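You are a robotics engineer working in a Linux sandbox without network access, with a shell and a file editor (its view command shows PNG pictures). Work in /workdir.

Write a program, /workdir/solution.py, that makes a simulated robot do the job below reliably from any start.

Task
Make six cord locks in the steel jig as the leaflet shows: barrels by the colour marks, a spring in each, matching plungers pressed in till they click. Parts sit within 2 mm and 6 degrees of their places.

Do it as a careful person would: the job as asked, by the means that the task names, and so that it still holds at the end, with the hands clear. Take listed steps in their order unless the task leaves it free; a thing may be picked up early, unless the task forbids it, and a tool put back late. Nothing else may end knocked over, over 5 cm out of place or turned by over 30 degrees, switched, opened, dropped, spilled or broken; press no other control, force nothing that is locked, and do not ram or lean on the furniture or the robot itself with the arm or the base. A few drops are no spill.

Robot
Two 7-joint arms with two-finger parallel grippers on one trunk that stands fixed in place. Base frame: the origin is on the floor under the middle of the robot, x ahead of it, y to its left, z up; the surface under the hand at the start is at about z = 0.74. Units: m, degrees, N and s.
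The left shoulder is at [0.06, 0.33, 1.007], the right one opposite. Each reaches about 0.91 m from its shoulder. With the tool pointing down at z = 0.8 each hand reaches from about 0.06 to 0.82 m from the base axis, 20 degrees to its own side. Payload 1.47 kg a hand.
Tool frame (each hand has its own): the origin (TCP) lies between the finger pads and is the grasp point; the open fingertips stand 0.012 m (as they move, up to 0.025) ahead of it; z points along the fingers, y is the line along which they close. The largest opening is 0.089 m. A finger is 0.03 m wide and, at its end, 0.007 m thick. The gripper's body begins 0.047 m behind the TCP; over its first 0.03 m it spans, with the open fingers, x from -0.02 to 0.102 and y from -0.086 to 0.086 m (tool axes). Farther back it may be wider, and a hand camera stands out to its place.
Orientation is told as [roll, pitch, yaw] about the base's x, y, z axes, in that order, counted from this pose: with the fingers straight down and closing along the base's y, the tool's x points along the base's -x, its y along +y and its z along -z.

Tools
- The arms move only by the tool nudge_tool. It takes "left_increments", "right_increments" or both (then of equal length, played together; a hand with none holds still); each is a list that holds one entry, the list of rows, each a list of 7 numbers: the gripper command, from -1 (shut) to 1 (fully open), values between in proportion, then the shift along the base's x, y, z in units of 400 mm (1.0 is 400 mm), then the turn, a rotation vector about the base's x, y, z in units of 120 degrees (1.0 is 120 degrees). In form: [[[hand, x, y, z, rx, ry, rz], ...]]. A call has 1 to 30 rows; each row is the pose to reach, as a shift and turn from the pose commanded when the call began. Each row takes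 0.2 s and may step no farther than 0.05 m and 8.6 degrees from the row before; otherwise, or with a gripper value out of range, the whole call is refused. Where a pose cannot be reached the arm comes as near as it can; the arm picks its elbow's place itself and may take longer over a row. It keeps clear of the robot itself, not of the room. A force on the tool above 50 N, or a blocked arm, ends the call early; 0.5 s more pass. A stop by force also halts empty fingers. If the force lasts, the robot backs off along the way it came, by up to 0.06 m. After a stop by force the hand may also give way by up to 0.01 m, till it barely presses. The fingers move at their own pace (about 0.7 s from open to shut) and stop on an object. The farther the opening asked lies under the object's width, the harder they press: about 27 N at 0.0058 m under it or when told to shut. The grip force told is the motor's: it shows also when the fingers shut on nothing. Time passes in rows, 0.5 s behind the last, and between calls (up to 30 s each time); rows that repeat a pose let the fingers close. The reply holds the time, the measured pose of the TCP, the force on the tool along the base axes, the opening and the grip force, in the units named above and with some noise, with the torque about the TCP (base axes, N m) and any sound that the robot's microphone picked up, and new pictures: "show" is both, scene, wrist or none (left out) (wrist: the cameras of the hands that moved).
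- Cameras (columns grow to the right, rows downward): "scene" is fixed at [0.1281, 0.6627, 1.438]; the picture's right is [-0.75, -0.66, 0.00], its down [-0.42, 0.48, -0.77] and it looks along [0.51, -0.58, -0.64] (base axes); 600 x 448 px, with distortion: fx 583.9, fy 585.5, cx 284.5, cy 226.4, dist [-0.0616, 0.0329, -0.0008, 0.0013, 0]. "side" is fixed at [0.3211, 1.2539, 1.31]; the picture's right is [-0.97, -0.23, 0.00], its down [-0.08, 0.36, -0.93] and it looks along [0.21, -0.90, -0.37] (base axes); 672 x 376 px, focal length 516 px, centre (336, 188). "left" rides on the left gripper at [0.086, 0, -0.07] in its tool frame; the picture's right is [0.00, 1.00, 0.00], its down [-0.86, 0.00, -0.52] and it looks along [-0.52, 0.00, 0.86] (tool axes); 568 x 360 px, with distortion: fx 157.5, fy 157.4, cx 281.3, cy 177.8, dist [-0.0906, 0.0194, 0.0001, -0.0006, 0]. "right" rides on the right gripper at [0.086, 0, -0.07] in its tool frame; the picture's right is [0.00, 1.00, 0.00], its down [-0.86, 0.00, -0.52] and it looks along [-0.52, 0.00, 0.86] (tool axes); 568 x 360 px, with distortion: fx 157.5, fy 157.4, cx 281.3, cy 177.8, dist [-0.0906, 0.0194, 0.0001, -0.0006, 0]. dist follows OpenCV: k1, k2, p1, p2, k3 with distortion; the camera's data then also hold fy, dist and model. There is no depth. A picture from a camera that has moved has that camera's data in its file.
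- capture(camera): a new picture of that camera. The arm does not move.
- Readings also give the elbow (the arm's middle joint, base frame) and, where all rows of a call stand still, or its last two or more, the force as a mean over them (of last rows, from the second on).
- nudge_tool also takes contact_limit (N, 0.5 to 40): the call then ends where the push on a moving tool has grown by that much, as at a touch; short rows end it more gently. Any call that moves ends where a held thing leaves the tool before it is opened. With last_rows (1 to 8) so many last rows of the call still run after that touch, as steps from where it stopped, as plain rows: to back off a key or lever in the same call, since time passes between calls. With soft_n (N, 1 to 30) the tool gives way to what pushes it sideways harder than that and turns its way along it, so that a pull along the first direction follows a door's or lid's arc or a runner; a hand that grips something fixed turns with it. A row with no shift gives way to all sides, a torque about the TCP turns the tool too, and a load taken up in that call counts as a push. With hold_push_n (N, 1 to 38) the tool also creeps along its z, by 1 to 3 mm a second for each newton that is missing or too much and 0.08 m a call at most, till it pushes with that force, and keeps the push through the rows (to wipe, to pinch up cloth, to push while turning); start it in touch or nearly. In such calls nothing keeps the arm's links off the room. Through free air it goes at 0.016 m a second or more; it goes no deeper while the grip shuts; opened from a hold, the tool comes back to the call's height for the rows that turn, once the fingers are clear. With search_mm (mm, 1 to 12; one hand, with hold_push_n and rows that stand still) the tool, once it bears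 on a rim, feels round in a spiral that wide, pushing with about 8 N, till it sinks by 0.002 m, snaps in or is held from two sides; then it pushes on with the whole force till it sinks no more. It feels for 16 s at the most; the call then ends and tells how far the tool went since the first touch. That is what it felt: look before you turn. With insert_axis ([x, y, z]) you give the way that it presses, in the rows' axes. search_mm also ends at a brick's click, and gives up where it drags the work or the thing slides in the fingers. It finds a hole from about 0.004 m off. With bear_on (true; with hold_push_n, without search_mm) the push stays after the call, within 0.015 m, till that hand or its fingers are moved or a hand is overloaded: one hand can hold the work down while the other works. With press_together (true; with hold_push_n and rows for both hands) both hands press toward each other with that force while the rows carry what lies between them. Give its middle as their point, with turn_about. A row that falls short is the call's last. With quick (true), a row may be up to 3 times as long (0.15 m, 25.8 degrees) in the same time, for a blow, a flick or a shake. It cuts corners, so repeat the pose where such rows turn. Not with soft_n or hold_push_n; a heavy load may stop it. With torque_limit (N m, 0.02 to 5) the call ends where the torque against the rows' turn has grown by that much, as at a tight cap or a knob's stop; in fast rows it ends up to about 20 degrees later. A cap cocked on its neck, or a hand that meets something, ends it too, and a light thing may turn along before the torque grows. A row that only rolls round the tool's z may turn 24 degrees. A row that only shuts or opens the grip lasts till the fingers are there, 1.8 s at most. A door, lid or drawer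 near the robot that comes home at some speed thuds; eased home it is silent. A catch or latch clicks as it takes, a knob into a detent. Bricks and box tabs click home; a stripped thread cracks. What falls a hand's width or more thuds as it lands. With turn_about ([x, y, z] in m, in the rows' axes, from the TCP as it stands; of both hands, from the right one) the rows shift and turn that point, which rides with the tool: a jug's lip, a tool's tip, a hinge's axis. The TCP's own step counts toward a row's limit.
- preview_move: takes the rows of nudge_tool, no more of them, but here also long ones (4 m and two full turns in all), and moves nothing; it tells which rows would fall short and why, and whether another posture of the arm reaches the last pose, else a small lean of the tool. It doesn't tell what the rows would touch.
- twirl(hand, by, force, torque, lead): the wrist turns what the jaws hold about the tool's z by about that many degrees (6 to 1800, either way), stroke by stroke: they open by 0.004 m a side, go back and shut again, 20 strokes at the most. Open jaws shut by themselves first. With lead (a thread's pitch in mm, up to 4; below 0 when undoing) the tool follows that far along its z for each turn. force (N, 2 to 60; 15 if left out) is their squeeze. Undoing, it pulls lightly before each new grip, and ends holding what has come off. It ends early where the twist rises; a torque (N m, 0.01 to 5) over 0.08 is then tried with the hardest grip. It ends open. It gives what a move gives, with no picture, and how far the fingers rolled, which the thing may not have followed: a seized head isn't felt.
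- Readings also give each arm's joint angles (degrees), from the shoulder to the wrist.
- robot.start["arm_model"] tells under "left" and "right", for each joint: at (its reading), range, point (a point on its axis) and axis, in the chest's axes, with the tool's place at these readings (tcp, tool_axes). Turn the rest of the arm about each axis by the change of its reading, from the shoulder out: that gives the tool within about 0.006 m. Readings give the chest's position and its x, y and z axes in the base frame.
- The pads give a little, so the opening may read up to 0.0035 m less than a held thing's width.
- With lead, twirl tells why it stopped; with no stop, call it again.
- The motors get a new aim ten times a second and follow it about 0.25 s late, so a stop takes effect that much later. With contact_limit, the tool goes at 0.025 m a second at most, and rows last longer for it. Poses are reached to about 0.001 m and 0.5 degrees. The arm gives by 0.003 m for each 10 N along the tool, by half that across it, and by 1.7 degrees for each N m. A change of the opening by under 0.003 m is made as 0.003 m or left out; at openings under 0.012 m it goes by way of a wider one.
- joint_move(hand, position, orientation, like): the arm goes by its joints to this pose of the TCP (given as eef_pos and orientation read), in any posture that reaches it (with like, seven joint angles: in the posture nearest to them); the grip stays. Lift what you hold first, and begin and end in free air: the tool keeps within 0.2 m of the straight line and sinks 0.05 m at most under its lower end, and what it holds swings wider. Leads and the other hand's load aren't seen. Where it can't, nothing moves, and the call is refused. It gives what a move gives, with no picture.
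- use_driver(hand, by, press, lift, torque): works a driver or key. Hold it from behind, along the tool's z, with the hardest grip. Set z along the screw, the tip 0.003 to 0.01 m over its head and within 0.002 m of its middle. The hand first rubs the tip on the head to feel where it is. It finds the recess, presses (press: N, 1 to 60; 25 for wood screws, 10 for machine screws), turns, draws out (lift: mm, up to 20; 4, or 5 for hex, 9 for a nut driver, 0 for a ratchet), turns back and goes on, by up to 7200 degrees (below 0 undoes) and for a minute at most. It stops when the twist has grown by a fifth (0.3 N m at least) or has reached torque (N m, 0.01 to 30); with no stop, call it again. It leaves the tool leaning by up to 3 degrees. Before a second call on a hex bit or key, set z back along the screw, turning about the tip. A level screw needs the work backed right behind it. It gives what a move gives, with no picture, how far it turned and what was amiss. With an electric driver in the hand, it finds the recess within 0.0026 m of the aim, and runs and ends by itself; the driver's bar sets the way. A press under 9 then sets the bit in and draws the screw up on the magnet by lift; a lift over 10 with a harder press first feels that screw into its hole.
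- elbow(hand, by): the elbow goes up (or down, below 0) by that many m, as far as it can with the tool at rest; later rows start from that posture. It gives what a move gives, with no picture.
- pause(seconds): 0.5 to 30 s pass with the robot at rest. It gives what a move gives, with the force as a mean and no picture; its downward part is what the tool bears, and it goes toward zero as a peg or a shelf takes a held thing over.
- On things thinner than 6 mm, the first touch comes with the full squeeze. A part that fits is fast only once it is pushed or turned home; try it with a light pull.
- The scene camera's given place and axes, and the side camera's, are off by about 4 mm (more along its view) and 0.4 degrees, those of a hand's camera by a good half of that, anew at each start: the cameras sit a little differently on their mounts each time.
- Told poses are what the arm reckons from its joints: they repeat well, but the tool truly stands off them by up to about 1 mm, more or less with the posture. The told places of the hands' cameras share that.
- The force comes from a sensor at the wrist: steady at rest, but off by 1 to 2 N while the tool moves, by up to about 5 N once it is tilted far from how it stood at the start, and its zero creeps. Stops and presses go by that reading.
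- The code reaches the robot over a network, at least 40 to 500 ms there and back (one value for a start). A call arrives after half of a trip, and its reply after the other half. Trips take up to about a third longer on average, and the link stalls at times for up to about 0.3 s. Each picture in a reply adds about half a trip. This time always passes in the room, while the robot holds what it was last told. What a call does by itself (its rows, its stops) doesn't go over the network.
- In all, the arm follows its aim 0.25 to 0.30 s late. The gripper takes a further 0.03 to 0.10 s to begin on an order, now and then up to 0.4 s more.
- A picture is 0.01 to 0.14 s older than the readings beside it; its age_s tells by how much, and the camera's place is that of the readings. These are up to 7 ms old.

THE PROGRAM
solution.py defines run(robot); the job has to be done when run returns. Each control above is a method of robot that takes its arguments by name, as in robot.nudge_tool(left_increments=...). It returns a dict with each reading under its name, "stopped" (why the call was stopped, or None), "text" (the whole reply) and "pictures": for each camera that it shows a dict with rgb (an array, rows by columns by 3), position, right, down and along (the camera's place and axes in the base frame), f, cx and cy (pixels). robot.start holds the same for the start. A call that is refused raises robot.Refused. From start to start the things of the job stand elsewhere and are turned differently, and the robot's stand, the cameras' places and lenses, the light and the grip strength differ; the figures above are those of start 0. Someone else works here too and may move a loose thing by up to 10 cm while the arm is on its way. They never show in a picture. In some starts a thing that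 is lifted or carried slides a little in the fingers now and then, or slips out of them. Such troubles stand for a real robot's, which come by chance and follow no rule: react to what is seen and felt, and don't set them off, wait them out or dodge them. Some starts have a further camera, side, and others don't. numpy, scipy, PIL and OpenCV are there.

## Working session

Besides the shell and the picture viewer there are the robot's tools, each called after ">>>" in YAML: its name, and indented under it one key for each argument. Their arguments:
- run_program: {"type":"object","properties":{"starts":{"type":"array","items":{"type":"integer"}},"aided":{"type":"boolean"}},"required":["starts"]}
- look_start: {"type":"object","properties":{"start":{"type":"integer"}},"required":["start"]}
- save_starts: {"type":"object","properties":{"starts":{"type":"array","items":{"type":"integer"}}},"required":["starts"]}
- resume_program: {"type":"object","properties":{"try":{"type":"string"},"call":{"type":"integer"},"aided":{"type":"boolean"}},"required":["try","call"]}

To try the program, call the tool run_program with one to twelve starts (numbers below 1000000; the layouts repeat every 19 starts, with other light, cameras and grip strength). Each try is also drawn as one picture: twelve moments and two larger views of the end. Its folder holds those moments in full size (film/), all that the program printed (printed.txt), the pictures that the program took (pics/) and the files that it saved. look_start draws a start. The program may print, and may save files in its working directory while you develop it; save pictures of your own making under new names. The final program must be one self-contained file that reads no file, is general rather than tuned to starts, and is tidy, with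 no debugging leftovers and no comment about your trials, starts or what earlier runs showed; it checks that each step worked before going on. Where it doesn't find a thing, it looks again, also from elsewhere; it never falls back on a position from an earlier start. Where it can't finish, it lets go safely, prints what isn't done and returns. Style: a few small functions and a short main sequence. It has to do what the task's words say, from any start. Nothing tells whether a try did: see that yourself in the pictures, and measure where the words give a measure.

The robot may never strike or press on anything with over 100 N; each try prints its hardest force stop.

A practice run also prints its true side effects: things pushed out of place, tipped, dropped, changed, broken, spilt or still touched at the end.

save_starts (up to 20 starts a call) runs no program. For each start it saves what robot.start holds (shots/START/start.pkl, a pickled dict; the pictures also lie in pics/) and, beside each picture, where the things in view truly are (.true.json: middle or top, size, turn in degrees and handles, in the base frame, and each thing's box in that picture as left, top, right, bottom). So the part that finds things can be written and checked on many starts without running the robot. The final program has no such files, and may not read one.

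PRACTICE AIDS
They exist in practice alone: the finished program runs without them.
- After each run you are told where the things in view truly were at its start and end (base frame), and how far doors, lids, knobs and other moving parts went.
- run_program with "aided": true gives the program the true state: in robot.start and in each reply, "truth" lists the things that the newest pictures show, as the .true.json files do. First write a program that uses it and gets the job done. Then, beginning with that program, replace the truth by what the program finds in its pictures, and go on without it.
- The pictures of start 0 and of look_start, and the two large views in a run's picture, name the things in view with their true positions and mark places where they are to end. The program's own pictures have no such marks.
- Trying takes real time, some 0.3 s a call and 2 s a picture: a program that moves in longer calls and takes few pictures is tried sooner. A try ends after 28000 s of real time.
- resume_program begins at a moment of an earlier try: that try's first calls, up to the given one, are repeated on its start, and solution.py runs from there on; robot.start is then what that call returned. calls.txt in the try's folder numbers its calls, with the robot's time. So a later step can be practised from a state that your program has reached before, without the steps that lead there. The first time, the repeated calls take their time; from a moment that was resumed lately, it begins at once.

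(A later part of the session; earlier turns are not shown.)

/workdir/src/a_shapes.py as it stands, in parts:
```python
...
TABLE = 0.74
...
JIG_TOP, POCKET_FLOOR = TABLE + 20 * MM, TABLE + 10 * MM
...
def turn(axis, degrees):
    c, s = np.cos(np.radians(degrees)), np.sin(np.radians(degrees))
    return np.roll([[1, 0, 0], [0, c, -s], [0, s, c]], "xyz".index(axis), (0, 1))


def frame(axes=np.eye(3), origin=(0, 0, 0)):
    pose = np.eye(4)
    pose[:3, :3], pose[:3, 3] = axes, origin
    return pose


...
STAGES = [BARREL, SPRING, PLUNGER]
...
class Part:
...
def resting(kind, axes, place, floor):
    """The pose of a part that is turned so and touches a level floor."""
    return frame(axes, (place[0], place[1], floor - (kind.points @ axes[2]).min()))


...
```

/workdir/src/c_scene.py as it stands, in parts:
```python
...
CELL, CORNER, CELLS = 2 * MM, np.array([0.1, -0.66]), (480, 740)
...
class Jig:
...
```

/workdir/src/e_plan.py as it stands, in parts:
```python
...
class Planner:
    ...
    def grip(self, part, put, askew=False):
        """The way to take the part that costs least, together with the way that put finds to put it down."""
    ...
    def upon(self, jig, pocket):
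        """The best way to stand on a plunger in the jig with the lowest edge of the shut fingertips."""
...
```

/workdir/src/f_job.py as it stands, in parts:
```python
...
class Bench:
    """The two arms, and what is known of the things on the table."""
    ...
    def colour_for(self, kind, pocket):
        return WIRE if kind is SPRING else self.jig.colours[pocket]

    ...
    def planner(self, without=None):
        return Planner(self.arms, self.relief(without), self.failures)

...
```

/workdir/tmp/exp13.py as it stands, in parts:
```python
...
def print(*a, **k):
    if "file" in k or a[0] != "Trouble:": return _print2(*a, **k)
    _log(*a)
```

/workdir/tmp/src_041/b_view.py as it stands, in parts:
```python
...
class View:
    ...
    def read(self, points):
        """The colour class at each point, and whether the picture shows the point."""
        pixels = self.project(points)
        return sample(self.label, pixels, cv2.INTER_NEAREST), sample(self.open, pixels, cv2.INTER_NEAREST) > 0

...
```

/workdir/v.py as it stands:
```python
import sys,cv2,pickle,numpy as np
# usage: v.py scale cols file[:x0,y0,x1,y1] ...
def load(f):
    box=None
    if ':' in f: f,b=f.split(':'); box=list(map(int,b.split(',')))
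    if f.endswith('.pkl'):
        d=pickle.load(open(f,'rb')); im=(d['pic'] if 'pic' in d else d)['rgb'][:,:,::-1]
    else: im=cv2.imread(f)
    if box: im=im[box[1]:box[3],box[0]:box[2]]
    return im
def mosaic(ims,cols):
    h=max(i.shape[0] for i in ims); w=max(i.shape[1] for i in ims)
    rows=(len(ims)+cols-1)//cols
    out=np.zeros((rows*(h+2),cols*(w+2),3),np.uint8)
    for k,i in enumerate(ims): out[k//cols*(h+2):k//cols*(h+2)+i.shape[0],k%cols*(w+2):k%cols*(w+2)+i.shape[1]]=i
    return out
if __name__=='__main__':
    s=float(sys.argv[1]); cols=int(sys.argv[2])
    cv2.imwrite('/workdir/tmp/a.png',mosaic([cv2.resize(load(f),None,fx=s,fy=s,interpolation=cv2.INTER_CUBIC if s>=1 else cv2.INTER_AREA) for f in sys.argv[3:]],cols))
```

```bash
cd /workdir; cat src/f_job.py
```

```text
# ---------------------------------------------------------------- the workplace

MIDDLE = (0.45, 0.03)


class Bench:
    """The two arms, and what is known of the things on the table."""

    def __init__(self, robot):
        self.arms = [Arm(robot, "right"), Arm(robot, "left")]
        self.jig, self.board, self.parts, self.heights = None, [], [], np.full(CELLS, TABLE, np.float32)
        self.progress = [0] * len(POCKETS)   # how many of the stages each pocket is through
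        self.locked = [False] * len(POCKETS)
        self.presses, self.leans, self.checked = [0] * len(POCKETS), {}, set()
        self.attempt, self.failures, self.surveyed = None, [], False
        self.troubles = self.detours = 0     # both since the last part went in

    def fitted(self, kind, pocket):
        """A part as it sits in this pocket."""
        middle = {BARREL: BARREL.seat, SPRING: BARREL_TOP - 19 * MM, PLUNGER: PLUNGER.seat - MM}[kind]
        pose = frame(self.jig.pose[:3, :3], np.append(self.jig.pocket(pocket)[:2], middle))
        return Part(kind, self.colour_for(kind, pocket), pose, JIG_TOP)

    def colour_for(self, kind, pocket):
        return WIRE if kind is SPRING else self.jig.colours[pocket]

    def lock(self, pocket):
        return [self.fitted(kind, pocket) for kind in STAGES[:self.progress[pocket]]]

    def locks(self):
        return [solid for pocket in range(len(POCKETS)) for part in self.lock(pocket) for solid in part.solids]

    def fixtures(self):
        return [apply(self.jig.pose, JIG)] + self.board + self.locks() if self.jig else []

    def solids(self, without=None):
        return self.fixtures() + [solid for part in self.parts if part is not without for solid in part.solids]

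    def relief(self, without=None):
        return Relief(self.heights, self.solids(without))

    def planner(self, without=None):
        return Planner(self.arms, self.relief(without), self.failures)

    def floors_at(self, point):
        """The levels on which a part can rest at this point."""
        if any(lookup(~grown(~footprint(board), 3), point) for board in self.board):
            return SLOT_FLOOR, BOARD_TOP
        return (JIG_TOP, POCKET_FLOOR) if lookup(footprint(apply(self.jig.pose, JIG)), point) else (TABLE,)

    def suited(self, views, colour):
        """The views in which to look for this colour: steel passes for wire, so the jig is left out for that."""
        return [view.without([apply(self.jig.pose, JIG)]) if colour == WIRE else view for view in views]

    def spots(self):
        """A few clear places that both arms reach."""
        room = cv2.distanceTransform(np.uint8(abs(self.relief().tight - TABLE) < MM), cv2.DIST_L2, 3) * CELL
        places = box(range(360, 561, 20), range(-160, 261, 20), [0])
        chosen = []
        for place in sorted(places, key=lambda p: 0.2 * apart(p, MIDDLE) - min(lookup(room, p), 0.09)):
            if lookup(room, place) > 0.03 and all(apart(place, other) > 0.07 for other in chosen):
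                chosen.append(place)
        return chosen[:3]

    def travel(self, arm, aim):
        """Bring a hand over an aim and down to it, with the other hand out of the way."""
        for other in self.arms:
            if other is not arm and apart(other.aim, other.home) > 0.01:
                self.park(other)
        relief = self.relief()
        route = [raised(end, max(CRUISE - end[2], 0)) for end in (arm.aim, aim)]
        if any(relief.crowding(step, arm.opening) for step in np.linspace(*route, 12)[1:-1]):
            route[1:1] = [np.array([min(end[0], 0.58), *end[1:]]) for end in route]
        arm.go(*route, aim)

    def park(self, arm):
        """Bring a hand home, or as near to it as its posture lets it, and straighten the arm."""
        try:
            self.travel(arm, arm.home)
        except (Trouble, arm.robot.Refused):
            if arm.reply["stopped"] or arm.aim[2] < CRUISE:
                raise
        arm.straighten()

    def photograph(self, arm):
        """Six pictures over this arm's half of the table; after trouble from somewhat other places."""
        if arm.contorted:
            self.park(arm)
        views, arm.opening = [], OPEN
        aside = np.random.uniform(-0.05, 0.05) * (self.troubles > 0)
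        rows, (near, far) = [(0.33, 0), (0.48, 10), (0.64, 30)], (0.21, 0.47) if arm.sign > 0 else (-0.03, -0.27)
        for y, (x, tilt) in [*product([far], rows), *product([near], rows[::-1])]:
            self.travel(arm, np.array([x, y + aside, 0.87, 0, tilt]))
            views.append(arm.look())
        arm.mount = arm.mount @ mount_error(views)
        return [View(*view.shot, arm.mount) for view in views]

    def survey(self):
        """Find the jig, the board, the loose parts and all that is in the way."""
        views = self.photograph(self.arms[0]) + self.photograph(self.arms[1])
        jig = find_jig(views)
        if jig is None:
            raise Trouble("the jig isn't to be seen")
        self.jig = replace(self.jig or jig, pose=jig.pose)
        self.board, self.parts = find_board(views), [part for part in self.parts if part.jammed]
        hidden = self.locks() + [apply(jig.pose, mark) for mark in MARKS] + [part.solids[0] for part in self.parts]
        barred = ~grown(~bulk(clutter(views, self.fixtures()), 7), 10)
        self.parts += find_parts(views, COLOURS, self.floors_at, hidden, barred)
        barred = grown(bulk(clutter(views, self.solids()), 5), 4) | footprint(apply(jig.pose, JIG))
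        self.parts += find_parts(self.suited(views, WIRE), [WIRE], self.floors_at, hidden, barred)
        self.heights, self.surveyed = clutter(views, self.solids()), True

    def waiting(self, kind):
        """The pockets that need this kind of part next."""
        return [pocket for pocket, count in enumerate(self.progress) if count == STAGES.index(kind)]

    def homes(self, part):
        """The pockets that wait for this part, and on which nothing else lies."""
        others = [other for other in self.parts if other is not part and other.kind is not SPRING]
        return [pocket for pocket in self.waiting(part.kind) if part.colour == self.colour_for(part.kind, pocket)
                and all(apart(other.place, self.jig.pocket(pocket)) > 0.024 for other in others)]

    def finished(self):
        return (min(self.progress) == len(STAGES) and len(self.checked) == len(POCKETS)
                and not self.unpressed() and not self.leans)

    def unpressed(self):
        return [pocket for pocket, count in enumerate(self.progress)
                if count == len(STAGES) and not self.locked[pocket] and self.presses[pocket] < 2]


# ---------------------------------------------------------------- the steps

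def lookout(arm, aim, point, relief):
    """An aim like this one from which the camera looks down on the point past the fingers; or else one over it.

    A held part is best kept over the bare table meanwhile.
    """
    height = CRUISE - (0 if arm.load else 0.014)
    for tilt in (min(aim[4], 10), 20, 30):
        ways = []
        for swing in range(-120, 121, 20):
            trial = aim_for(CAMERA, point, aim[3] + swing, tilt)
            trial = arm.unwound(raised(trial, height - trial[2]))
            overhead = arm.load is not None and lookup(relief.roomy, trial) > TABLE + MM
            if arm.strain(trial) < np.inf and relief.crowding(trial, arm.opening) < np.inf:
                ways.append(Way(abs(swing) + 70 * overhead + 100 * apart(trial, arm.aim), arm, trial, 0))
        if ways:
            return cheapest(ways).aim
    return raised(aim, height - aim[2])


def shortlist(bench, kind):
    """The parts that a pocket waits for, best first; then those that are in their way or may be mistaken."""
    def rank(part):
        failures = sum(apart(way.aim, part.place) < 0.02 for way in bench.failures)
        return failures, part.doubtful, not part.upright, apart(part.place, bench.jig.pose[:, 3])

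    wanted = sorted((part for part in bench.parts if part.kind is kind and bench.homes(part)), key=rank)
    near = [part.place for part in wanted] + [bench.jig.pocket(pocket) for pocket in bench.waiting(kind)]
    return wanted + [part for part in sorted(bench.parts, key=rank) if part not in wanted and (
        part.on_jig or any(apart(part.place, place) < 0.04 for place in near)
        or (part.kind is not SPRING and part.looks and part.quality < 0.8))]


def choose(bench, kind):
    """The next part to take, the way to take it, and its pocket; None for a pocket means a clear spot."""
    parts, spots = shortlist(bench, kind), bench.spots()
    for part in parts:
        planner, ready = bench.planner(part), part.kind is kind and part.upright and not part.puzzling
        for pocket in bench.homes(part) if ready else ():
            way = planner.grip(part, partial(planner.into, bench.jig, pocket))
            if way and (way.cost < 8 or apart(part.place, MIDDLE) < 0.17):
                return part, way, pocket
        way = planner.grip(part, partial(planner.onto, spots))
        if way:
            return part, way, None
    for part in parts:
        planner = bench.planner(part)
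        way = planner.grip(part, partial(planner.onto, spots), askew=True)
        if way:
            return part, way, None
    return None


def examine(bench, part, way):
    """Look at a part from straight above and at a slant, ending over its grip.

    Returns the part as it is seen from there, or None if it was doubtful and turns out to be nothing.
    """
    arm, bench.attempt = way.arm, way
    if arm.contorted:
        bench.park(arm)
    arm.opening = way.width + PLAY
    behind = way.aim + (*turn("z", way.aim[3])[:2, 0] * -0.09, CRUISE - way.aim[2], 0, 0)
    steep = way.aim[4] > 30 and part.kind is not SPRING and arm.strain(behind) < np.inf
    bench.travel(arm, behind if steep else lookout(arm, way.aim, part.place, bench.relief()))
    views = [arm.look()]
    bench.travel(arm, raised(way.aim, CRUISE - 0.014 - way.aim[2]))
    if arm.push(way.aim[2] + 0.03, 12, 0.01) > 3 * MM:
        raise Trouble(f"something is in the way over the {part.kind.name}")
    views = bench.suited(views + [arm.look()], part.colour)
    for chosen in (views, views[1:], views[:1]):
        seen = identify(chosen, part.colour, part.place, bench.floors_at(part.place), part)
        if convincing(seen):
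            seen.looks, seen.jammed, bench.parts[bench.parts.index(part)] = part.looks + 1, part.jammed, seen
            return seen
        if seen and seen.quality < 0.1:
            break
    bench.parts.remove(part)
    if not part.doubtful:
        raise Trouble(f"the {part.kind.name} isn't where it seemed to be")
    bench.failures.append(way)
    return None


def reconsider(bench, kind):
    """Look closely at a part that has the colour of a missing one but was taken for another kind, if there is one."""
    colours = [bench.colour_for(kind, pocket) for pocket in bench.waiting(kind)]
    for part in sorted(bench.parts, key=lambda part: part.quality):
        if part.colour in colours and not part.looks:
            planner = bench.planner(part)
            way = planner.grip(part, partial(planner.onto, bench.spots()))
            if way:
                part.kind = kind
                examine(bench, part, way)
                return True
    return False


def take(bench, part, way):
    """Lift a part; False if from close by it turns out to need another grip. A puzzling one is taken as planned."""
    arm, (heading, tilt), seen = way.arm, way.aim[3:], examine(bench, part, way)
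    if seen is None:
        return False
    turned = 0 if way.askew else min((wrapped(other - heading) for other in headings(seen)), key=abs)
    now, before = faced(seen, heading).top, faced(part, heading).top
    if seen.kind is not part.kind or now @ before < 0.9 or abs(now[2] - before[2]) > 0.1 or abs(turned) > 20:
        if not part.puzzling:
            return False
        seen.kind, seen.pose, turned = part.kind, part.pose, 0
    aim, width = pinch(seen, heading + turned, tilt, way.edgewise)
    arm.go(np.array([*aim[:2], arm.aim[2], *aim[3:]]))
    if arm.lower(aim[2], 0.005) > 3 * MM:
        raise Trouble(f"the fingers met something on the way down to the {part.kind.name}")
    arm.grip(0)
    shut, rough = arm.width, way.askew or part.puzzling or part.on_jig
    if not (5 * MM if rough else width - 4.5 * MM) < shut < width + (8 if rough else 1.5) * MM:
        arm.grip(width + PLAY)
        raise Trouble(f"the fingers shut to {shut / MM:.1f} mm on the {part.kind.name}")
    arm.load, arm.tilt = in_hand(seen, aim), tilt
    arm.load.pose[[0, 2], 3] = apply(np.linalg.inv(arm.tool), seen.place)[[0, 2]]
    bench.parts.remove(seen)
    arm.rise(0.03)
    return True


def check_grip(arm):
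    if arm.width < 5 * MM:
        raise Trouble(f"the {arm.load.kind.name} has slipped out of the fingers")


def let_go(arm):
    arm.grip(arm.width + PLAY)
    arm.load = None
    arm.rise(0.03)


def clear_spot(bench, arm):
    """The aim at which the held part rests on a clear spot."""
    check_grip(arm)
    way = bench.attempt = bench.planner().onto(bench.spots(), arm, arm.load, arm.width, arm.tilt)
    if way is None:
        raise Trouble("there is no clear spot to set the part down")
    return way.aim


def pour(bench, arm, aim):
    """Turn the held barrel's mouth down close over the table, so that its spring slides out."""
    bench.travel(arm, np.append(aim[:4], arm.tilt))
    arm.go(aim)
    arm.rise(0.015)
    bench.parts.append(Part(SPRING, WIRE, resting(SPRING, np.eye(3), arm.held.place, TABLE)))
    arm.load.jammed = bench.surveyed = False


def set_down(bench, arm):
    """Put the held part on a clear spot, upright if that can be done."""
    aim = clear_spot(bench, arm)
    if arm.load.jammed and tool_pose(aim)[2, :3] @ arm.load.top > 0.7:
        pour(bench, arm, raised(aim, 0.015))
        aim = clear_spot(bench, arm)
    bench.travel(arm, raised(aim, 0.03))
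    check_grip(arm)
    arm.lower(aim[2] - 1 * MM, 0.003)
    part = replace(arm.held, surface=TABLE, looks=0)
    let_go(arm)
    bench.parts.append(part)


def inspect(bench, arm, aim, pocket):
    """Look down on a pocket: find the jig afresh, and note how far its lock has come and what is amiss with it."""
    bench.travel(arm, lookout(arm, aim, bench.jig.pocket(pocket), bench.relief()))
    view = arm.look()
    jig = bench.jig.seen_in([view])
    if jig is None:
        raise Trouble("the jig is no longer where it was")
    bench.jig, pose = jig, frame(jig.pose[:3, :3], jig.pocket(pocket))
    count = contents(view, pose, jig.colours[pocket], bench.progress[pocket])
    bench.progress[pocket] = count and max(bench.progress[pocket], WITH_BARREL)
    lean = lean_of(view, pose, bench.lock(pocket)) if count else np.zeros(3)
    if np.linalg.norm(lean) > 2.5 * MM:
        bench.leans[pocket] = lean
        raise Trouble(f"the barrel leans in pocket {pocket + 1}")
    if count == JAMMED:
        bench.progress[pocket] = EMPTY
        bench.parts.append(replace(bench.fitted(BARREL, pocket), jammed=True))
        raise Trouble(f"the spring has jammed in pocket {pocket + 1}")
    bench.progress[pocket], bench.locked[pocket] = count, bench.locked[pocket] and count == WITH_PLUNGER
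    return count


def line_up(bench, arm, aim, pocket):
    """From close over a barrel, the aim that has it in the middle between the jaws."""
    barrel, jaws = bench.fitted(BARREL, pocket), arm.tool[:3, 1]
    pose, agreed = refine([arm.look()], barrel.model, barrel.pose, (2, 2, 0.01, 0.01, 0.01, 1), (4, 3, 2.5))
    aim = aim + (*jaws * ((pose[:3, 3] - barrel.place) @ jaws) * (agreed > 15), 0, 0)
    arm.go(raised(aim, 0.02))
    return aim


def sink(arm, aim, long_way):
    """Lower the held part into its hole, feeling for that if it lands on the rim."""
    kind = arm.load.kind
    beyond = 1 * MM if kind is SPRING else 3 * MM
    short = arm.lower(aim[2] - beyond, 0.002) - beyond
    check_grip(arm)
    for _ in range(2):
        short = arm.feel(aim[2]) if short > 2 * MM and kind is not PLUNGER else short
    if short > 3.5 * MM:
        raise Trouble(f"the {kind.name} stops {short / MM:.1f} mm short of its seat")
    astray = (aim - arm.aim)[:3] @ long_way
    if kind is SPRING and abs(astray) > 0.7 * MM:
        arm.shift(astray * long_way)


def insert(bench, arm, pocket):
    """Bring the held part to its place in the jig and let it go there."""
    check_grip(arm)
    kind, yaw = arm.load.kind, bearing(bench.jig.pose[:, 0])
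    way = bench.attempt = bench.planner().into(bench.jig, pocket, arm, arm.load, arm.width, arm.tilt)
    if way is None:
        raise Trouble("the pocket can't be reached with this grip")
    if inspect(bench, arm, way.aim, pocket) != STAGES.index(kind):
        raise Trouble(f"pocket {pocket + 1} isn't ready for its {kind.name}")
    heading = way.aim[3] + wrapped(bearing(bench.jig.pose[:, 0]) - yaw)
    aim = aim_for(arm.load.place, np.append(bench.jig.pocket(pocket)[:2], kind.seat), heading, arm.tilt)
    bench.travel(arm, raised(aim, 0.022))
    aim = aim if kind is BARREL else line_up(bench, arm, aim, pocket)
    check_grip(arm)
    arm.clicked = False
    sink(arm, aim, bench.jig.pose[:3, 0])
    bench.progress[pocket], bench.locked[pocket] = STAGES.index(kind) + 1, kind is PLUNGER and arm.clicked
    let_go(arm)
    if inspect(bench, arm, aim, pocket) <= STAGES.index(kind):
        raise Trouble(f"the {kind.name} isn't to be seen in pocket {pocket + 1}")
    bench.failures = [way for way in bench.failures if apart(way.aim, aim) > 0.03]
    bench.detours = bench.troubles = 0


def reseat(bench, pocket):
    """Pinch the top of a lock that leans, and draw it over the middle of its pocket."""
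    lean, top = bench.leans.pop(pocket), bench.lock(pocket)[2 * (bench.progress[pocket] == len(STAGES))]
    way = bench.attempt = bench.planner().around(top, lean)
    if way is None:
        bench.progress[pocket] *= top.kind is PLUNGER
        raise Trouble(f"no hand can straighten the lock in pocket {pocket + 1}")
    arm = way.arm
    arm.opening = way.width + 1.5 * PLAY
    bench.travel(arm, way.aim + (*lean[:2], 0.03, 0, 0))
    arm.lower(way.aim[2] + 4 * MM, 0.003)
    arm.grip(0)
    arm.shift((way.aim - arm.aim)[:3] * (1, 1, 0), 0.002, contact_limit=8)
    let_go(arm)
    inspect(bench, arm, way.aim, pocket)


def look_into(bench, pocket):
    """What an empty hand sees in a pocket; what is known of it, if no hand gets there."""
    way = bench.planner().upon(bench.jig, pocket)
    return inspect(bench, way.arm, way.aim, pocket) if way else bench.progress[pocket]


def review(bench, pocket):
    """Have a last look at a finished lock."""
    bench.checked.add(pocket)
    if look_into(bench, pocket) != WITH_PLUNGER:
        raise Trouble(f"the lock in pocket {pocket + 1} isn't whole")


def comb(bench):
    """Brush the jig off with the fingertips: a spring that lies on the steel can't be seen or taken there."""
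    for *line, opening in STROKES:
        ways = bench.planner().along(bench.jig, *line, opening)
        if len(ways) > 1:
            arm, start, end = ways[0].arm, ways[0].aim, ways[-1].aim
            arm.opening = opening
            bench.travel(arm, raised(start, 0.03))
            if arm.lower(start[2], 0.005) < 2 * MM:
                arm.shift((end - start)[:3], 0.01, contact_limit=6)
            arm.rise(0.04)


def search(bench, kind):
    """Look for a missing part among the others, then in the jig, and at last on it."""
    pockets = bench.waiting(kind)
    if reconsider(bench, kind) or any(look_into(bench, pocket) != STAGES.index(kind) for pocket in pockets):
        return
    if kind is SPRING and bench.troubles >= 2:
        comb(bench)
    raise Trouble(f"no {kind.name} is in sight that a hand can take")


def press(bench, pocket):
    """Press a plunger in with the shut fingertips till it clicks."""
    bench.presses[pocket] += 1
    way = bench.attempt = bench.planner().upon(bench.jig, pocket)
    if way is None:
        raise Trouble(f"no hand can press the plunger in pocket {pocket + 1}")
    arm = way.arm
    arm.opening, arm.clicked = 0, False
    bench.travel(arm, raised(way.aim, 0.03))
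    arm.grip(0)
    for force in (22, 30, 38):
        arm.go(raised(way.aim, 0.006))
        arm.push(way.aim[2] - force * 0.8 * MM - 0.004, force, 0.002)
        arm.rise(0.04)
        bench.locked[pocket] = arm.clicked
        if arm.clicked:
            return
    raise Trouble(f"the plunger in pocket {pocket + 1} doesn't click")


def advance(bench):
    """Do the next thing that the earliest unfinished stage needs."""
    if not bench.surveyed:
        clear_hands(bench)
        bench.survey()
    if bench.leans:
        return reseat(bench, min(bench.leans))
    if bench.unpressed():
        return press(bench, bench.unpressed()[0])
    if min(bench.progress) == len(STAGES):
        return review(bench, min(set(range(len(POCKETS))) - bench.checked))
    kind, bench.detours = STAGES[min(bench.progress)], bench.detours + 1
    if bench.detours > 7:
        raise Trouble(f"no {kind.name} gets any nearer to the jig")
    plan = choose(bench, kind)
    if plan is None:
        return search(bench, kind)
    part, way, pocket = plan
    if not take(bench, part, way):
        return None
    return set_down(bench, way.arm) if pocket is None else insert(bench, way.arm, pocket)


def clear_hands(bench):
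    """Raise both hands and set down what they hold."""
    for arm in bench.arms:
        if arm.opening == 0 and not arm.load:
            arm.grip(arm.width + PLAY)
        arm.rise(max(CRUISE - arm.aim[2], 0))
        if arm.load and arm.contorted:
            bench.park(arm)
        if arm.load and arm.width > 5 * MM:
            set_down(bench, arm)
        arm.load = None


def withdraw(bench):
    clear_hands(bench)
    for arm in bench.arms:
        bench.travel(arm, arm.home)


def tried(robot, bench, step):
    """Whether a step went well; if not, its way is shunned and the table is to be surveyed anew."""
    try:
        step(bench)
    except (Trouble, robot.Refused) as trouble:
        print("Trouble:", trouble)
        bench.failures += [bench.attempt] * (bench.attempt is not None)
        bench.attempt, bench.troubles, bench.detours, bench.surveyed = None, bench.troubles + 1, 0, False
        return False
    return True


def report(bench):
    for pocket, count in enumerate(bench.progress):
        if count < len(STAGES):
            print(f"Not done: pocket {pocket + 1} lacks its", ", ".join(kind.name for kind in STAGES[count:]))
        elif not bench.locked[pocket]:
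            print(f"Not done: the plunger in pocket {pocket + 1} has not clicked")
    print(sum(bench.locked), "of", len(POCKETS), "cord locks are made.")


def run(robot):
    bench = Bench(robot)
    for _ in range(150):
        if bench.troubles > 12 or bench.finished():
            break
        tried(robot, bench, advance)
    any(tried(robot, bench, withdraw) for _ in range(4))
    report(bench)
```

```bash
cd /workdir; cat tmp/exp13.py; cat lg.sh; cat tmp/check.py; for s in 20 23 29 34; do echo == $s; grep -E "DROP|NEAR|STROKE|Trouble|Not done|cord locks" runs/043_start$s/log.txt | cut -c1-190 | head -40; done
```

```text
_X = dict(rng=np.random.default_rng(), left={"barrel": 1, "spring": 1, "plunger": 1})
_ins = insert
def insert(bench, arm, pocket):
    k, rng = arm.load.kind, _X["rng"]
    if not _X["left"][k.name] or rng.random() > 1 / len(bench.waiting(k)): return _ins(bench, arm, pocket)
    for _ in range(200):
        x, y = rng.uniform(-135, 135), rng.uniform(-33, 33)
        p = apply(bench.jig.pose, np.array([x, y, 0]) * MM)
        aim = arm.unwound(np.array([*p[:2], CRUISE, rng.uniform(-70, 70), arm.tilt]))
        if arm.strain(aim) < 6: break
    bench.travel(arm, aim); arm.grip(arm.width + PLAY); arm.grip(0); _X["left"][k.name] -= 1
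    raise Trouble(f"DROP {k.name}{arm.load.colour} {round(x)} {round(y)}")
_sv = Bench.survey
def _s2(b):
    _sv(b); T = {tuple(np.round(np.array(t["centre"]) * 200)): t for t in sum(_S["all"], []) if any(k.name in t["name"] for k in STAGES)}
    Q = [(t["name"][0] + t["name"].split()[-1][0], np.round(apply(np.linalg.inv(b.jig.pose), np.array(t["centre"])) * 1000).astype(int).tolist(), t["tilt"]) for t in T.values()]
    _log("NEAR", [q for q in Q if abs(q[1][0]) < 170 and abs(q[1][1]) < 60 and not (abs(q[1][1] - 6) < 2.5 and abs(wrapped(q[1][0] + 110, 44)) < 2.5 and q[2] % 180 < 3 and q[1][2] in (0, 1, 2, 4, 5, 6, 24, 25, 26))])
Bench.survey = _s2
_wrap(Arm, "shift", lambda r, a, v, *x, **k: k.get("contact_limit") == 6 and _log("   STROKE", a.side, _mm(v), _aim(a.aim), a.reply["stopped"]))
_print2 = print
def print(*a, **k):
    if "file" in k or a[0] != "Trouble:": return _print2(*a, **k)
    _log(*a)
#!/bin/bash
# lg.sh run from to [width] [exclude regexp]
awk -F'[][]' -v a=$2 -v b=$3 '$2>=a && $2<=b' $(ls -d /workdir/runs/$1* | head -1)/log.txt | grep -v "^\[[0-9]*\]     [bsp][0-9]" | grep -Ev "${5:- go }" | sed 's/\.0\b//g; s/, /,/g; s/   */ /g' | cut -c1-${4:-170}
exec(open('/workdir/tmp/base.py').read())
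import os
for d in sorted(glob.glob(f'/workdir/runs/{sys.argv[1]}*')):
    run=os.path.basename(d); jig=truejig(run); last={}
    if jig is None: continue
    for n in nums(run):
        m=pickle.load(open(f'{d}/v{n:04d}.pkl','rb'))
        for t in m['truth'] or []:
            k=[k for k in ('barrel','spring','plunger') if k in t['name']]
            for i in range(6):
                if k and apart(t['centre'],jig.pocket(i))<0.009 and t['centre'][2]<0.8: last[i,k[0]]=(t,n)
    bad=[]
    for i in range(6):
        for k,z in (('barrel',765),('spring',761),('plunger',785)):
            t,n=last.get((i,k),(None,0))
            if t is None: bad.append((i,k,'none')); continue
            off=apart(t['centre'],jig.pocket(i))/MM
            if abs(t['centre'][2]/MM-z)>1.1 or off>2.2 or min(t['tilt'],180-t['tilt'])>4 or (k!='spring' and (COLOURS[jig.colours[i]] not in t['name'] or t['tilt']>90 or abs(wrapped(t['yaw']-bearing(jig.pose[:,0]),180))>4.5)): bad.append((i,k,t['centre'],t['tilt'],round(off,1),n))
    print(run,'OK' if not bad else bad)
== 20
[30] NEAR []
[78] Trouble: DROP barrel2 -19 15
[108] NEAR [('rb', [-17, 14, 15], 0)]
[186] Trouble: the hand fell short of its aim
[229] NEAR []
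[299] Trouble: DROP spring7 -53 -16
[329] NEAR [('ls', [-52, -16, 9], 0)]
[388] Trouble: no spring is in sight that a hand can take
[418] NEAR [('ls', [-52, -16, 9], 0)]
[420] Trouble: no spring is in sight that a hand can take
[450] NEAR [('ls', [-51, -16, 9], 0)]
[455]    STROKE left [251.0, 181.9, 0.0] [761.6, 288.9, 787.6, -84.0, 0.0] None
[459]    STROKE left [228.2, 165.3, 0.0] [703.5, 320.9, 787.8, -24.0, -0.0] None
[463]    STROKE left [-46.9, 64.8, 0.0] [504.7, 200.3, 787.7, -54.0, 0.0] None
[467]    STROKE left [-46.9, 64.8, 0.0] [576.0, 251.9, 787.7, -54.0, 0.0] None
[472]    STROKE left [-46.9, 64.8, 0.0] [681.0, 256.7, 787.8, 126.0, 0.0] stopped in row 4 (left hand): the force on the tool changed by as much as was asked; the commanded pose now lies on 
[477]    STROKE left [-46.9, 64.8, 0.0] [683.2, 329.1, 787.7, -54.0, 0.0] None
[478] Trouble: no spring is in sight that a hand can take
[508] NEAR [('ls', [152, -22, -15], 90)]
[513]    STROKE left [251.0, 182.0, 0.0] [761.3, 289.4, 787.8, -84.0, -0.0] None
[517]    STROKE left [228.2, 165.4, 0.0] [703.3, 321.4, 787.8, -24.0, 0.0] None
[521]    STROKE left [-47.0, 64.8, 0.0] [504.2, 200.7, 787.7, -54.0, 0.0] None
[525]    STROKE left [-47.0, 64.8, 0.0] [575.7, 252.4, 787.7, -54.0, -0.0] None
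[530]    STROKE left [-47.0, 64.8, 0.0] [681.0, 256.5, 787.7, 126.0, -0.0] stopped in row 4 (left hand): the force on the tool changed by as much as was asked; the commanded pose now lies on
[535]    STROKE left [-47.0, 64.8, 0.0] [682.6, 329.7, 788.1, -54.0, -0.0] None
[536] Trouble: no spring is in sight that a hand can take
[566] NEAR [('ls', [152, -23, -15], 90)]
[571]    STROKE left [250.9, 182.1, 0.0] [761.4, 289.2, 787.8, -84.0, -0.0] None
[575]    STROKE left [228.1, 165.6, 0.0] [703.3, 321.2, 787.8, -24.0, 0.0] None
[579]    STROKE left [-47.0, 64.7, 0.0] [504.6, 200.4, 787.7, -54.0, -0.0] None
[583]    STROKE left [-47.0, 64.7, 0.0] [575.8, 252.1, 787.7, -54.0, 0.0] None
[588]    STROKE left [-47.0, 64.7, 0.0] [680.4, 256.7, 787.7, 126.0, 0.0] stopped in row 4 (left hand): the force on the tool changed by as much as was asked; the commanded pose now lies on 
[593]    STROKE left [-47.0, 64.7, 0.0] [683.0, 329.6, 787.7, -54.0, -0.0] None
[594] Trouble: no spring is in sight that a hand can take
[624] NEAR [('ls', [152, -22, -15], 90)]
[629]    STROKE left [250.8, 182.2, 0.0] [761.6, 289.3, 787.8, -84.0, -0.0] None
[633]    STROKE left [228.0, 165.7, 0.0] [703.3, 321.3, 787.8, -24.0, -0.0] None
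[637]    STROKE left [-47.0, 64.7, 0.0] [504.8, 200.2, 787.8, -54.0, -0.0] None
[641]    STROKE left [-47.0, 64.7, 0.0] [576.0, 252.1, 787.7, -54.0, -0.0] None
[646]    STROKE left [-47.0, 64.7, 0.0] [647.2, 303.8, 787.7, 126.0, 0.0] None
== 23
[30] NEAR []
[59] Trouble: DROP barrel2 -72 12
[89] NEAR []
[305] Trouble: DROP spring7 32 -3
[333] NEAR [('ls', [33, -15, 5], 90)]
[364] Trouble: no spring is in sight that a hand can take
[394] NEAR [('ls', [32, -16, 5], 90)]
[396] Trouble: no spring is in sight that a hand can take
[426] NEAR [('ls', [33, -16, 5], 90)]
[431]    STROKE left [213.1, -73.5, 0.0] [694.5, 14.2, 787.8, 41.0, 0.0] None
[435]    STROKE left [213.1, -73.5, 0.0] [714.1, 71.0, 787.8, -79.0, 0.0] None
[439]    STROKE left [26.1, 75.6, 0.0] [554.4, 146.1, 787.7, -109.0, -0.0] None
[447] Trouble: no spring is in sight that a hand can take
[477] NEAR [('ls', [72, -20, 5], 90)]
[487] Trouble: the fingers met something on the way down to the spring
[516] NEAR [('ls', [72, -20, 5], 90)]
[521]    STROKE left [213.0, -74.0, 0.0] [694.7, 14.0, 787.8, 41.0, 0.0] None
[525]    STROKE left [213.0, -74.0, 0.0] [714.4, 70.7, 787.8, -79.0, -0.0] None
[529]    STROKE left [26.3, 75.6, 0.0] [554.9, 146.2, 787.7, -109.0, 0.0] None
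[537]    STROKE left [26.3, 75.6, 0.0] [721.1, 88.4, 787.7, -109.0, -0.0] None
[538] Trouble: no spring is in sight that a hand can take
[568] NEAR [('ls', [71, -14, 5], 90)]
[573]    STROKE left [213.2, -73.2, 0.0] [694.9, 14.2, 787.8, 41.0, 0.0] None
[577]    STROKE left [213.2, -73.2, 0.0] [714.4, 71.0, 787.8, -79.0, -0.0] None
[581]    STROKE left [26.0, 75.7, 0.0] [554.6, 145.9, 787.7, -109.0, -0.0] None
[590] Trouble: no spring is in sight that a hand can take
[620] NEAR [('ls', [89, -12, 5], 90)]
[625]    STROKE left [213.2, -73.2, 0.0] [695.0, 14.2, 787.8, 41.0, 0.0] None
[629]    STROKE left [213.2, -73.2, 0.0] [714.4, 70.9, 787.8, -79.0, -0.0] None
[633]    STROKE left [26.0, 75.7, 0.0] [554.7, 145.8, 787.7, -109.0, 0.0] None
[637]    STROKE left [26.0, 75.7, 0.0] [637.9, 117.3, 787.7, -109.0, -0.0] None
[642] Trouble: no spring is in sight that a hand can take
[672] NEAR [('ls', [90, -14, 5], 90)]
[677]    STROKE left [213.2, -73.3, 0.0] [694.8, 14.2, 787.8, 41.0, 0.0] None
[681]    STROKE left [213.2, -73.3, 0.0] [714.3, 70.9, 787.8, -79.0, -0.0] None
[685]    STROKE left [26.0, 75.7, 0.0] [554.5, 145.9, 787.6, -109.0, -0.0] None
[689]    STROKE left [26.0, 75.7, 0.0] [637.7, 117.3, 787.7, -109.0, 0.0] None
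[694] Trouble: no spring is in sight that a hand can take
[724] NEAR [('ls', [66, 9, 1], 0), ('ls', [91, -13, 5], 90)]
[729]    STROKE left [213.2, -73.3, 0.0] [695.0, 14.0, 787.8, 41.0, -0.0] None
== 29
[30] NEAR []
[76] Trouble: DROP barrel2 -13 10
[106] NEAR [('rb', [-18, 7, 35], 0)]
[171] Trouble: no barrel is in sight that a hand can take
[201] NEAR [('rb', [-18, 7, 35], 0)]
[213] Trouble: no barrel is in sight that a hand can take
[243] NEAR [('rb', [-18, 8, 35], 0)]
[255] Trouble: no barrel is in sight that a hand can take
[285] NEAR [('rb', [-18, 8, 35], 0)]
[297] Trouble: no barrel is in sight that a hand can take
[327] NEAR [('rb', [-18, 8, 35], 0)]
[339] Trouble: no barrel is in sight that a hand can take
[369] NEAR [('rb', [-18, 8, 35], 0)]
[381] Trouble: no barrel is in sight that a hand can take
[411] NEAR [('rb', [-18, 8, 35], 0)]
[423] Trouble: no barrel is in sight that a hand can take
[453] NEAR [('rb', [-18, 8, 35], 0)]
[465] Trouble: no barrel is in sight that a hand can take
[495] NEAR [('rb', [-18, 8, 35], 0)]
[507] Trouble: no barrel is in sight that a hand can take
[537] NEAR [('rb', [-18, 8, 35], 0)]
[549] Trouble: no barrel is in sight that a hand can take
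[579] NEAR [('rb', [-19, 8, 35], 0)]
[591] Trouble: no barrel is in sight that a hand can take
[621] NEAR [('rb', [-18, 7, 35], 0)]
[633] Trouble: no barrel is in sight that a hand can take
[663] NEAR [('rb', [-18, 8, 35], 0)]
[671] Trouble: the hand fell short of its aim
[677] Not done: pocket 1 lacks its spring, plunger
[677] Not done: pocket 2 lacks its spring, plunger
[677] Not done: pocket 3 lacks its spring, plunger
[677] Not done: pocket 4 lacks its spring, plunger
[677] Not done: pocket 5 lacks its spring, plunger
[677] Not done: pocket 6 lacks its barrel, spring, plunger
[677] 0 of 6 cord locks are made.
== 34
[30] NEAR []
[35] Trouble: the barrel isn't where it seemed to be
[65] NEAR []
[77] Trouble: DROP barrel2 -17 -20
[107] NEAR [('rb', [-48, -2, 13], 90)]
[359] Trouble: DROP spring7 -25 5
[387] NEAR [('ls', [-46, 4, 10], 146)]
[389] Trouble: no spring is in sight that a hand can take
[419] NEAR [('ls', [-46, 4, 10], 146)]
[424]    STROKE left [-278.6, 136.0, 0.0] [355.4, 212.9, 787.8, 34.0, 0.0] None
[428]    STROKE left [-278.6, 136.0, 0.0] [329.1, 159.0, 787.8, -86.0, 0.0] None
[434]    STROKE right [-35.1, -71.9, 0.0] [580.3, 80.4, 787.8, 64.0, -0.0] stopped in row 4 (right hand): the force on the tool changed by as much as was asked; the commanded pose now lies o
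[440]    STROKE left [-35.1, -71.9, 0.0] [500.7, 118.7, 788.1, -116.0, 0.0] stopped in row 4 (left hand): the force on the tool changed by as much as was asked; the commanded pose now lies o
[444]    STROKE left [-35.1, -71.9, 0.0] [422.0, 157.6, 787.6, -116.0, 0.0] stopped in row 4 (left hand): the force on the tool changed by as much as was asked; the commanded pose now lies o
[448]    STROKE left [-35.1, -71.9, 0.0] [356.7, 124.5, 787.7, -116.0, 0.0] None
[449] Trouble: no spring is in sight that a hand can take
[479] NEAR [('ls', [-69, 8, 5], 17), ('bb', [-70, 7, 8], 17), ('ls', [63, 6, 1], 0), ('ls', [-41, 7, 5], 90)]
[506]    STROKE left [-278.7, 135.8, 0.0] [355.6, 212.5, 787.8, 34.0, 0.0] None
[510]    STROKE left [-278.7, 135.8, 0.0] [329.3, 158.6, 787.8, -86.0, -0.0] None
[516]    STROKE right [-35.0, -71.9, 0.0] [579.7, 80.2, 787.7, 64.0, -0.0] stopped in row 3 (right hand): the force on the tool changed by as much as was asked; the commanded pose now lies o
[522]    STROKE left [-35.0, -71.9, 0.0] [501.1, 118.7, 787.9, -116.0, 0.0] stopped in row 4 (left hand): the force on the tool changed by as much as was asked; the commanded pose now lies o
[526]    STROKE left [-35.0, -71.9, 0.0] [422.3, 157.4, 787.7, -116.0, -0.0] stopped in row 4 (left hand): the force on the tool changed by as much as was asked; the commanded pose now lies 
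[530]    STROKE left [-35.0, -71.9, 0.0] [356.9, 124.3, 787.7, -116.0, -0.0] None
[531] Trouble: no spring is in sight that a hand can take
[561] NEAR [('ls', [63, 6, 1], 0), ('ls', [-41, 19, 5], 90)]
[566]    STROKE left [-279.1, 135.0, 0.0] [355.0, 212.5, 787.8, 34.0, 0.0] None
[570]    STROKE left [-279.1, 135.0, 0.0] [489.0, 76.9, 788.3, -86.0, -0.0] stopped in row 13 (left hand): the force on the tool changed by as much as was asked; the commanded pose now lies 
[576]    STROKE right [-34.8, -72.0, 0.0] [579.4, 79.7, 788.5, 64.0, 0.0] stopped in row 4 (right hand): the force on the tool changed by as much as was asked; the commanded pose now lies on
[582]    STROKE left [-34.8, -72.0, 0.0] [501.0, 118.6, 787.9, -116.0, 0.0] stopped in row 4 (left hand): the force on the tool changed by as much as was asked; the commanded pose now lies o
[586]    STROKE left [-34.8, -72.0, 0.0] [421.9, 157.7, 788.3, -116.0, -0.0] stopped in row 4 (left hand): the force on the tool changed by as much as was asked; the commanded pose now lies 
[590]    STROKE left [-34.8, -72.0, 0.0] [356.6, 124.3, 787.3, -116.0, -0.0] None
[591] Trouble: no spring is in sight that a hand can take
[621] NEAR [('rb', [109, 8, 7], 12)]
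[623] Trouble: the barrel leans in pocket 6
[653] NEAR [('rb', [109, 8, 7], 12)]
[670] Trouble: the hand fell short of its aim
[701] NEAR [('ls', [-113, 6, 1], 0), ('ls', [63, 5, 1], 0)]
[706]    STROKE left [-279.2, 134.7, 0.0] [355.1, 212.2, 787.8, 34.0, 0.0] None
[710]    STROKE left [-279.2, 134.7, 0.0] [329.0, 158.2, 787.8, -86.0, -0.0] None
[716]    STROKE right [-34.8, -72.1, 0.0] [580.1, 79.7, 788.3, 64.0, 0.0] stopped in row 4 (right hand): the force on the tool changed by as much as was asked; the commanded pose now lies on
```

```bash
cd /workdir; cat tmp/base.py; ls shots | head -40; ls shots/0 shots/0/pics; ls tmp/*.py | xargs -n1 basename | tr '\n' ' '
```

```text
import sys,glob,re,pickle,time; sys.path.insert(0,'/workdir')
for _f in sorted(glob.glob('/workdir/src/[a-y]_*.py')): exec(compile(open(_f).read(),_f,'exec'))
from v import mosaic
np.set_printoptions(precision=2,suppress=True,linewidth=170,legacy='1.25')
PAL=np.array([[255,0,255],[0,150,0],[255,0,0],[255,255,0],[0,0,255],[40,40,40],[220,220,220],[0,255,255]])
KN={k.name:k for k in STAGES}
def rd(run): return sorted(glob.glob(f'/workdir/runs/{run}*'),key=len)[0]
def V(run,n,mount=None):
    m=pickle.load(open(f'{rd(run)}/v{n:04d}.pkl','rb')); pic=dict(m['pic'],rgb=cv2.imdecode(m['png'],1))
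    v=View(pic,m['tool'],m['w'],m['mount'] if mount is None else mount); v.m=m; v.n=n; return v
def nums(run): return sorted(int(f[-8:-4]) for f in glob.glob(f'{rd(run)}/v*.pkl'))
def loglines(run,key): return [(int(l[1:l.index(']')]),l.strip()) for l in open(f'{rd(run)}/log.txt') if key in l and l[0]=='[']
def draw(v,solids=(),box=(0,0,568,360),s=2,lab=False,txt=None):
    im=v.rgb
    if lab: im=PAL[v.label]*(0.5+0.5*v.open[...,None])
    im=np.clip((np.clip(im[box[1]:box[3],box[0]:box[2],::-1],0,255)/255.)**0.75*255,0,255).astype(np.uint8)
    im=cv2.resize(im,None,fx=s,fy=s,interpolation=cv2.INTER_CUBIC if not lab else cv2.INTER_NEAREST)
    for so in solids:
        uv=(v.project(so)-box[:2]+0.5)*s-0.5
        cv2.polylines(im,[cv2.convexHull(np.int32(np.clip(uv,-5000,5000)*16))],True,(255,0,255),1,cv2.LINE_AA,4)
    cv2.putText(im,txt or str(v.n),(2,12),0,0.45,(255,255,255),1,cv2.LINE_AA)
    return im
def crop(v,p,r=30,s=3,solids=(),**k):
    c=np.clip(v.project(np.array(p)).astype(int),r,(568-r,360-r)); return draw(v,solids,(c[0]-r,c[1]-r,c[0]+r,c[1]+r),s,**k)
def show(ims,c=2): cv2.imwrite('/workdir/tmp/a.png',mosaic(ims,c))
def truejig(run):
    for n in nums(run):
        for t in pickle.load(open(f'{rd(run)}/v{n:04d}.pkl','rb'))['truth'] or []:
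            if 'lock jig' in t['name']: return Jig(frame(turn('z',t['yaw']),np.array(t['centre'])+[0,0,0.01]),[2,4,3,4,3,2])
0
1
10
11
12
13
14
15
16
17
18
2
3
4
5
6
7
8
9
shots/0:
pics
start.pkl

shots/0/pics:
000_left.json
000_left.png
000_left.true.json
000_right.json
000_right.png
000_right.true.json
000_scene.json
000_scene.png
000_scene.true.json
000_side.json
000_side.png
000_side.true.json
base.py check.py ds.py e1.py e10.py e11.py e12.py e2.py e3.py e4.py e5.py e6.py e7.py e8.py e80.py e81.py e82.py e83.py e84.py e9.py ed.py exp1.py exp10.py exp11.py exp12.py exp13.py exp2.py exp3.py exp4.py exp5.py exp6.py exp7.py exp8.py exp9.py fake.py final_041.py fk.py last.py last6.py m.py mp.py p1.py p2.py p3.py post.py q.py slips.py solution_008.py t.py t1.py t10.py t11.py t12.py t13.py t14.py t2.py t20.py t21.py t22.py t23.py t24.py t25.py t26.py t27.py t28.py t29.py t3.py t30.py t31.py t32.py t33.py t34.py t35.py t4.py t40.py t41.py t42.py t43.py t44.py t45.py t46.py t47.py t48.py t49.py t5.py t50.py t51.py t52.py t53.py t54.py t55.py t56.py t57.py t6.py t60.py t61.py t62.py t63.py t64.py t65.py t66.py t67.py t68.py t69.py t7.py t70.py t71.py t72.py t73.py t74.py t75.py t76.py t77.py t78.py t79.py t8.py t80.py t9.py under.py verdict.py 
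```

```bash
cd /workdir; cat tmp/fake.py | head -60; cat > tmp/u1.py <<'EOF'
import json,glob,numpy as np
for s in range(19):
    T={}
    for f in glob.glob(f'/workdir/shots/{s}/pics/*.true.json'):
        j=json.load(open(f)); j=j if isinstance(j,list) else j.get('things',j)
        for t in j: T[t['name'],tuple(np.round(t.get('centre',t.get('top',[0,0,0])),2))]=t
    out=[]
    for (n,c),t in T.items():
        if not any(k in n for k in('barrel','spring','plunger')) or 'jig' in n or 'board' in n: out.append(f"{n[:14]}({c[0]:.2f},{c[1]:.2f},{t.get('yaw',0):.0f})")
    print(s,' '.join(out))
EOF
python3 tmp/u1.py
```

```text
__name__='x'
exec(open('/workdir/tmp/t13.py').read())
class A(Arm):
    def __init__(s,side): s.side,s.sign=side,1 if side=='left' else -1; s.shoulder=np.array([0.06,0.33*s.sign,1.007]); s.aim=s.home=np.array([0.38,0.47*s.sign,0.96,0,0]); s.load=None; s.opening=0.03
def resurvey(run,n,progress):
    vs=surveyviews(run,n); b=Bench.__new__(Bench); b.progress=progress; b.parts=[]; b.failures=[]; b.arms=[0,1]; b.photograph=lambda a:vs[PER(run)*a:PER(run)*(a+1)]; b.survey(); b.arms=[A('right'),A('left')]; return b,vs
def aimtxt(a): return np.round(a*[1000,1000,1000,1,1]).astype(int).tolist()
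def plantxt(r): return 'nothing' if r is None else f"{r[0].kind.name[0]}{r[0].colour} {r[1].arm.side} {aimtxt(r[1].aim)} cost {r[1].cost:.1f} pocket {r[2]}"
def hmap(b): return cv2.cvtColor(np.uint8(np.sqrt((b.relief().tight - TABLE).clip(0) / 0.3) * 255)[::-1, ::-1],cv2.COLOR_GRAY2BGR)
0 steel lock jig(0.70,0.16,102)
1 steel lock jig(0.63,0.22,36)
2 steel lock jig(0.61,0.16,151)
3 steel lock jig(0.56,0.26,-5)
4 steel lock jig(0.64,0.06,-19)
5 steel lock jig(0.57,0.14,174)
6 steel lock jig(0.60,0.12,-90)
7 steel lock jig(0.68,0.08,-46)
8 steel lock jig(0.56,0.17,-90)
9 steel lock jig(0.69,0.15,-110)
10 steel lock jig(0.66,0.20,-6)
11 steel lock jig(0.55,0.09,173)
12 steel lock jig(0.57,0.25,67)
13 steel lock jig(0.62,0.22,-25)
14 steel lock jig(0.59,0.18,112)
15 steel lock jig(0.48,0.12,154)
16 steel lock jig(0.63,0.09,120)
17 steel lock jig(0.62,0.05,34)
18 steel lock jig(0.60,0.31,163)
```

```bash
cd /workdir; cat > tmp/u2.py <<'EOF'
__name__='x'
exec(open('/workdir/tmp/base.py').read())
class A(Arm):
    def __init__(s,side): s.side,s.sign=side,1 if side=='left' else -1; s.shoulder=np.array([0.06,0.33*s.sign,1.007]); s.aim=s.home=np.array([0.38,0.47*s.sign,0.96,0,0]); s.load=None; s.opening=0.03
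def bench(x,y,yaw):
    b=Bench.__new__(Bench); b.arms=[A('right'),A('left')]; b.failures=[]; b.parts=[]; b.board=[]; b.heights=np.full(CELLS,TABLE,np.float32)
    b.jig=Jig(frame(turn('z',yaw),(x,y,JIG_TOP)),[2,4,3,4,3,2]); return b
from multiprocessing import Pool
def job(a):
    x,y,yaw=a; b=bench(x,y,yaw); out=[]
    for k,kind in enumerate(STAGES):
        worst=0
        for pocket in (0,5):
            b.progress=[k+1]*6; b.progress[pocket]=k
            pl=b.planner(); best=np.inf
            for py in (0,45,90,135):
                part=Part(kind,b.colour_for(kind,pocket),resting(kind,turn('z',py),(0.42,0.03),TABLE))
                w=pl.grip(part,partial(pl.into,b.jig,pocket))
                c=w.cost if w else np.inf
                best=min(best,c)
            worst=max(worst,best)
        out.append(worst)
    b.progress=[3]*6; pl=b.planner()
    out.append(max((lambda w:w.cost if w else np.inf)(pl.upon(b.jig,p)) for p in (0,5)))
    return a,out
args=[(x,y,yaw) for x in (0.66,0.70,0.73) for y in (-0.1,0.0,0.1,0.2,0.3,0.38) for yaw in (0,30,150)]
import os; print(os.cpu_count())
with Pool(4) as p:
    for a,o in p.map(job,args): print(a,np.round(o,1))
EOF
time python3 tmp/u2.py
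```

```text
2Traceback (most recent call last):
  File "/workdir/tmp/u2.py", line 29, in <module>
    for a,o in p.map(job,args): print(a,np.round(o,1))
               ~~~~~^^^^^^^^^^
    return self._map_async(func, iterable, mapstar, chunksize).get()
           ~~~~~~~~~~~~~~~~~~~~~~~~~~~~~~~~~~~~~~~~~~~~~~~~~~~~~~~^^
    raise self._value
    put(task)
    ~~~^^^^^^
    self._send_bytes(_ForkingPickler.dumps(obj))
                     ~~~~~~~~~~~~~~~~~~~~~^^^^^
    cls(buf, protocol).dump(obj)
    ~~~~~~~~~~~~~~~~~~~~~~~^^^^^
_pickle.PicklingError: Can't pickle <function job at 0x7f8ad18e7560>: import of module 'x' failed

real	0m1.466s
user	0m0.918s
sys	0m0.163s
```

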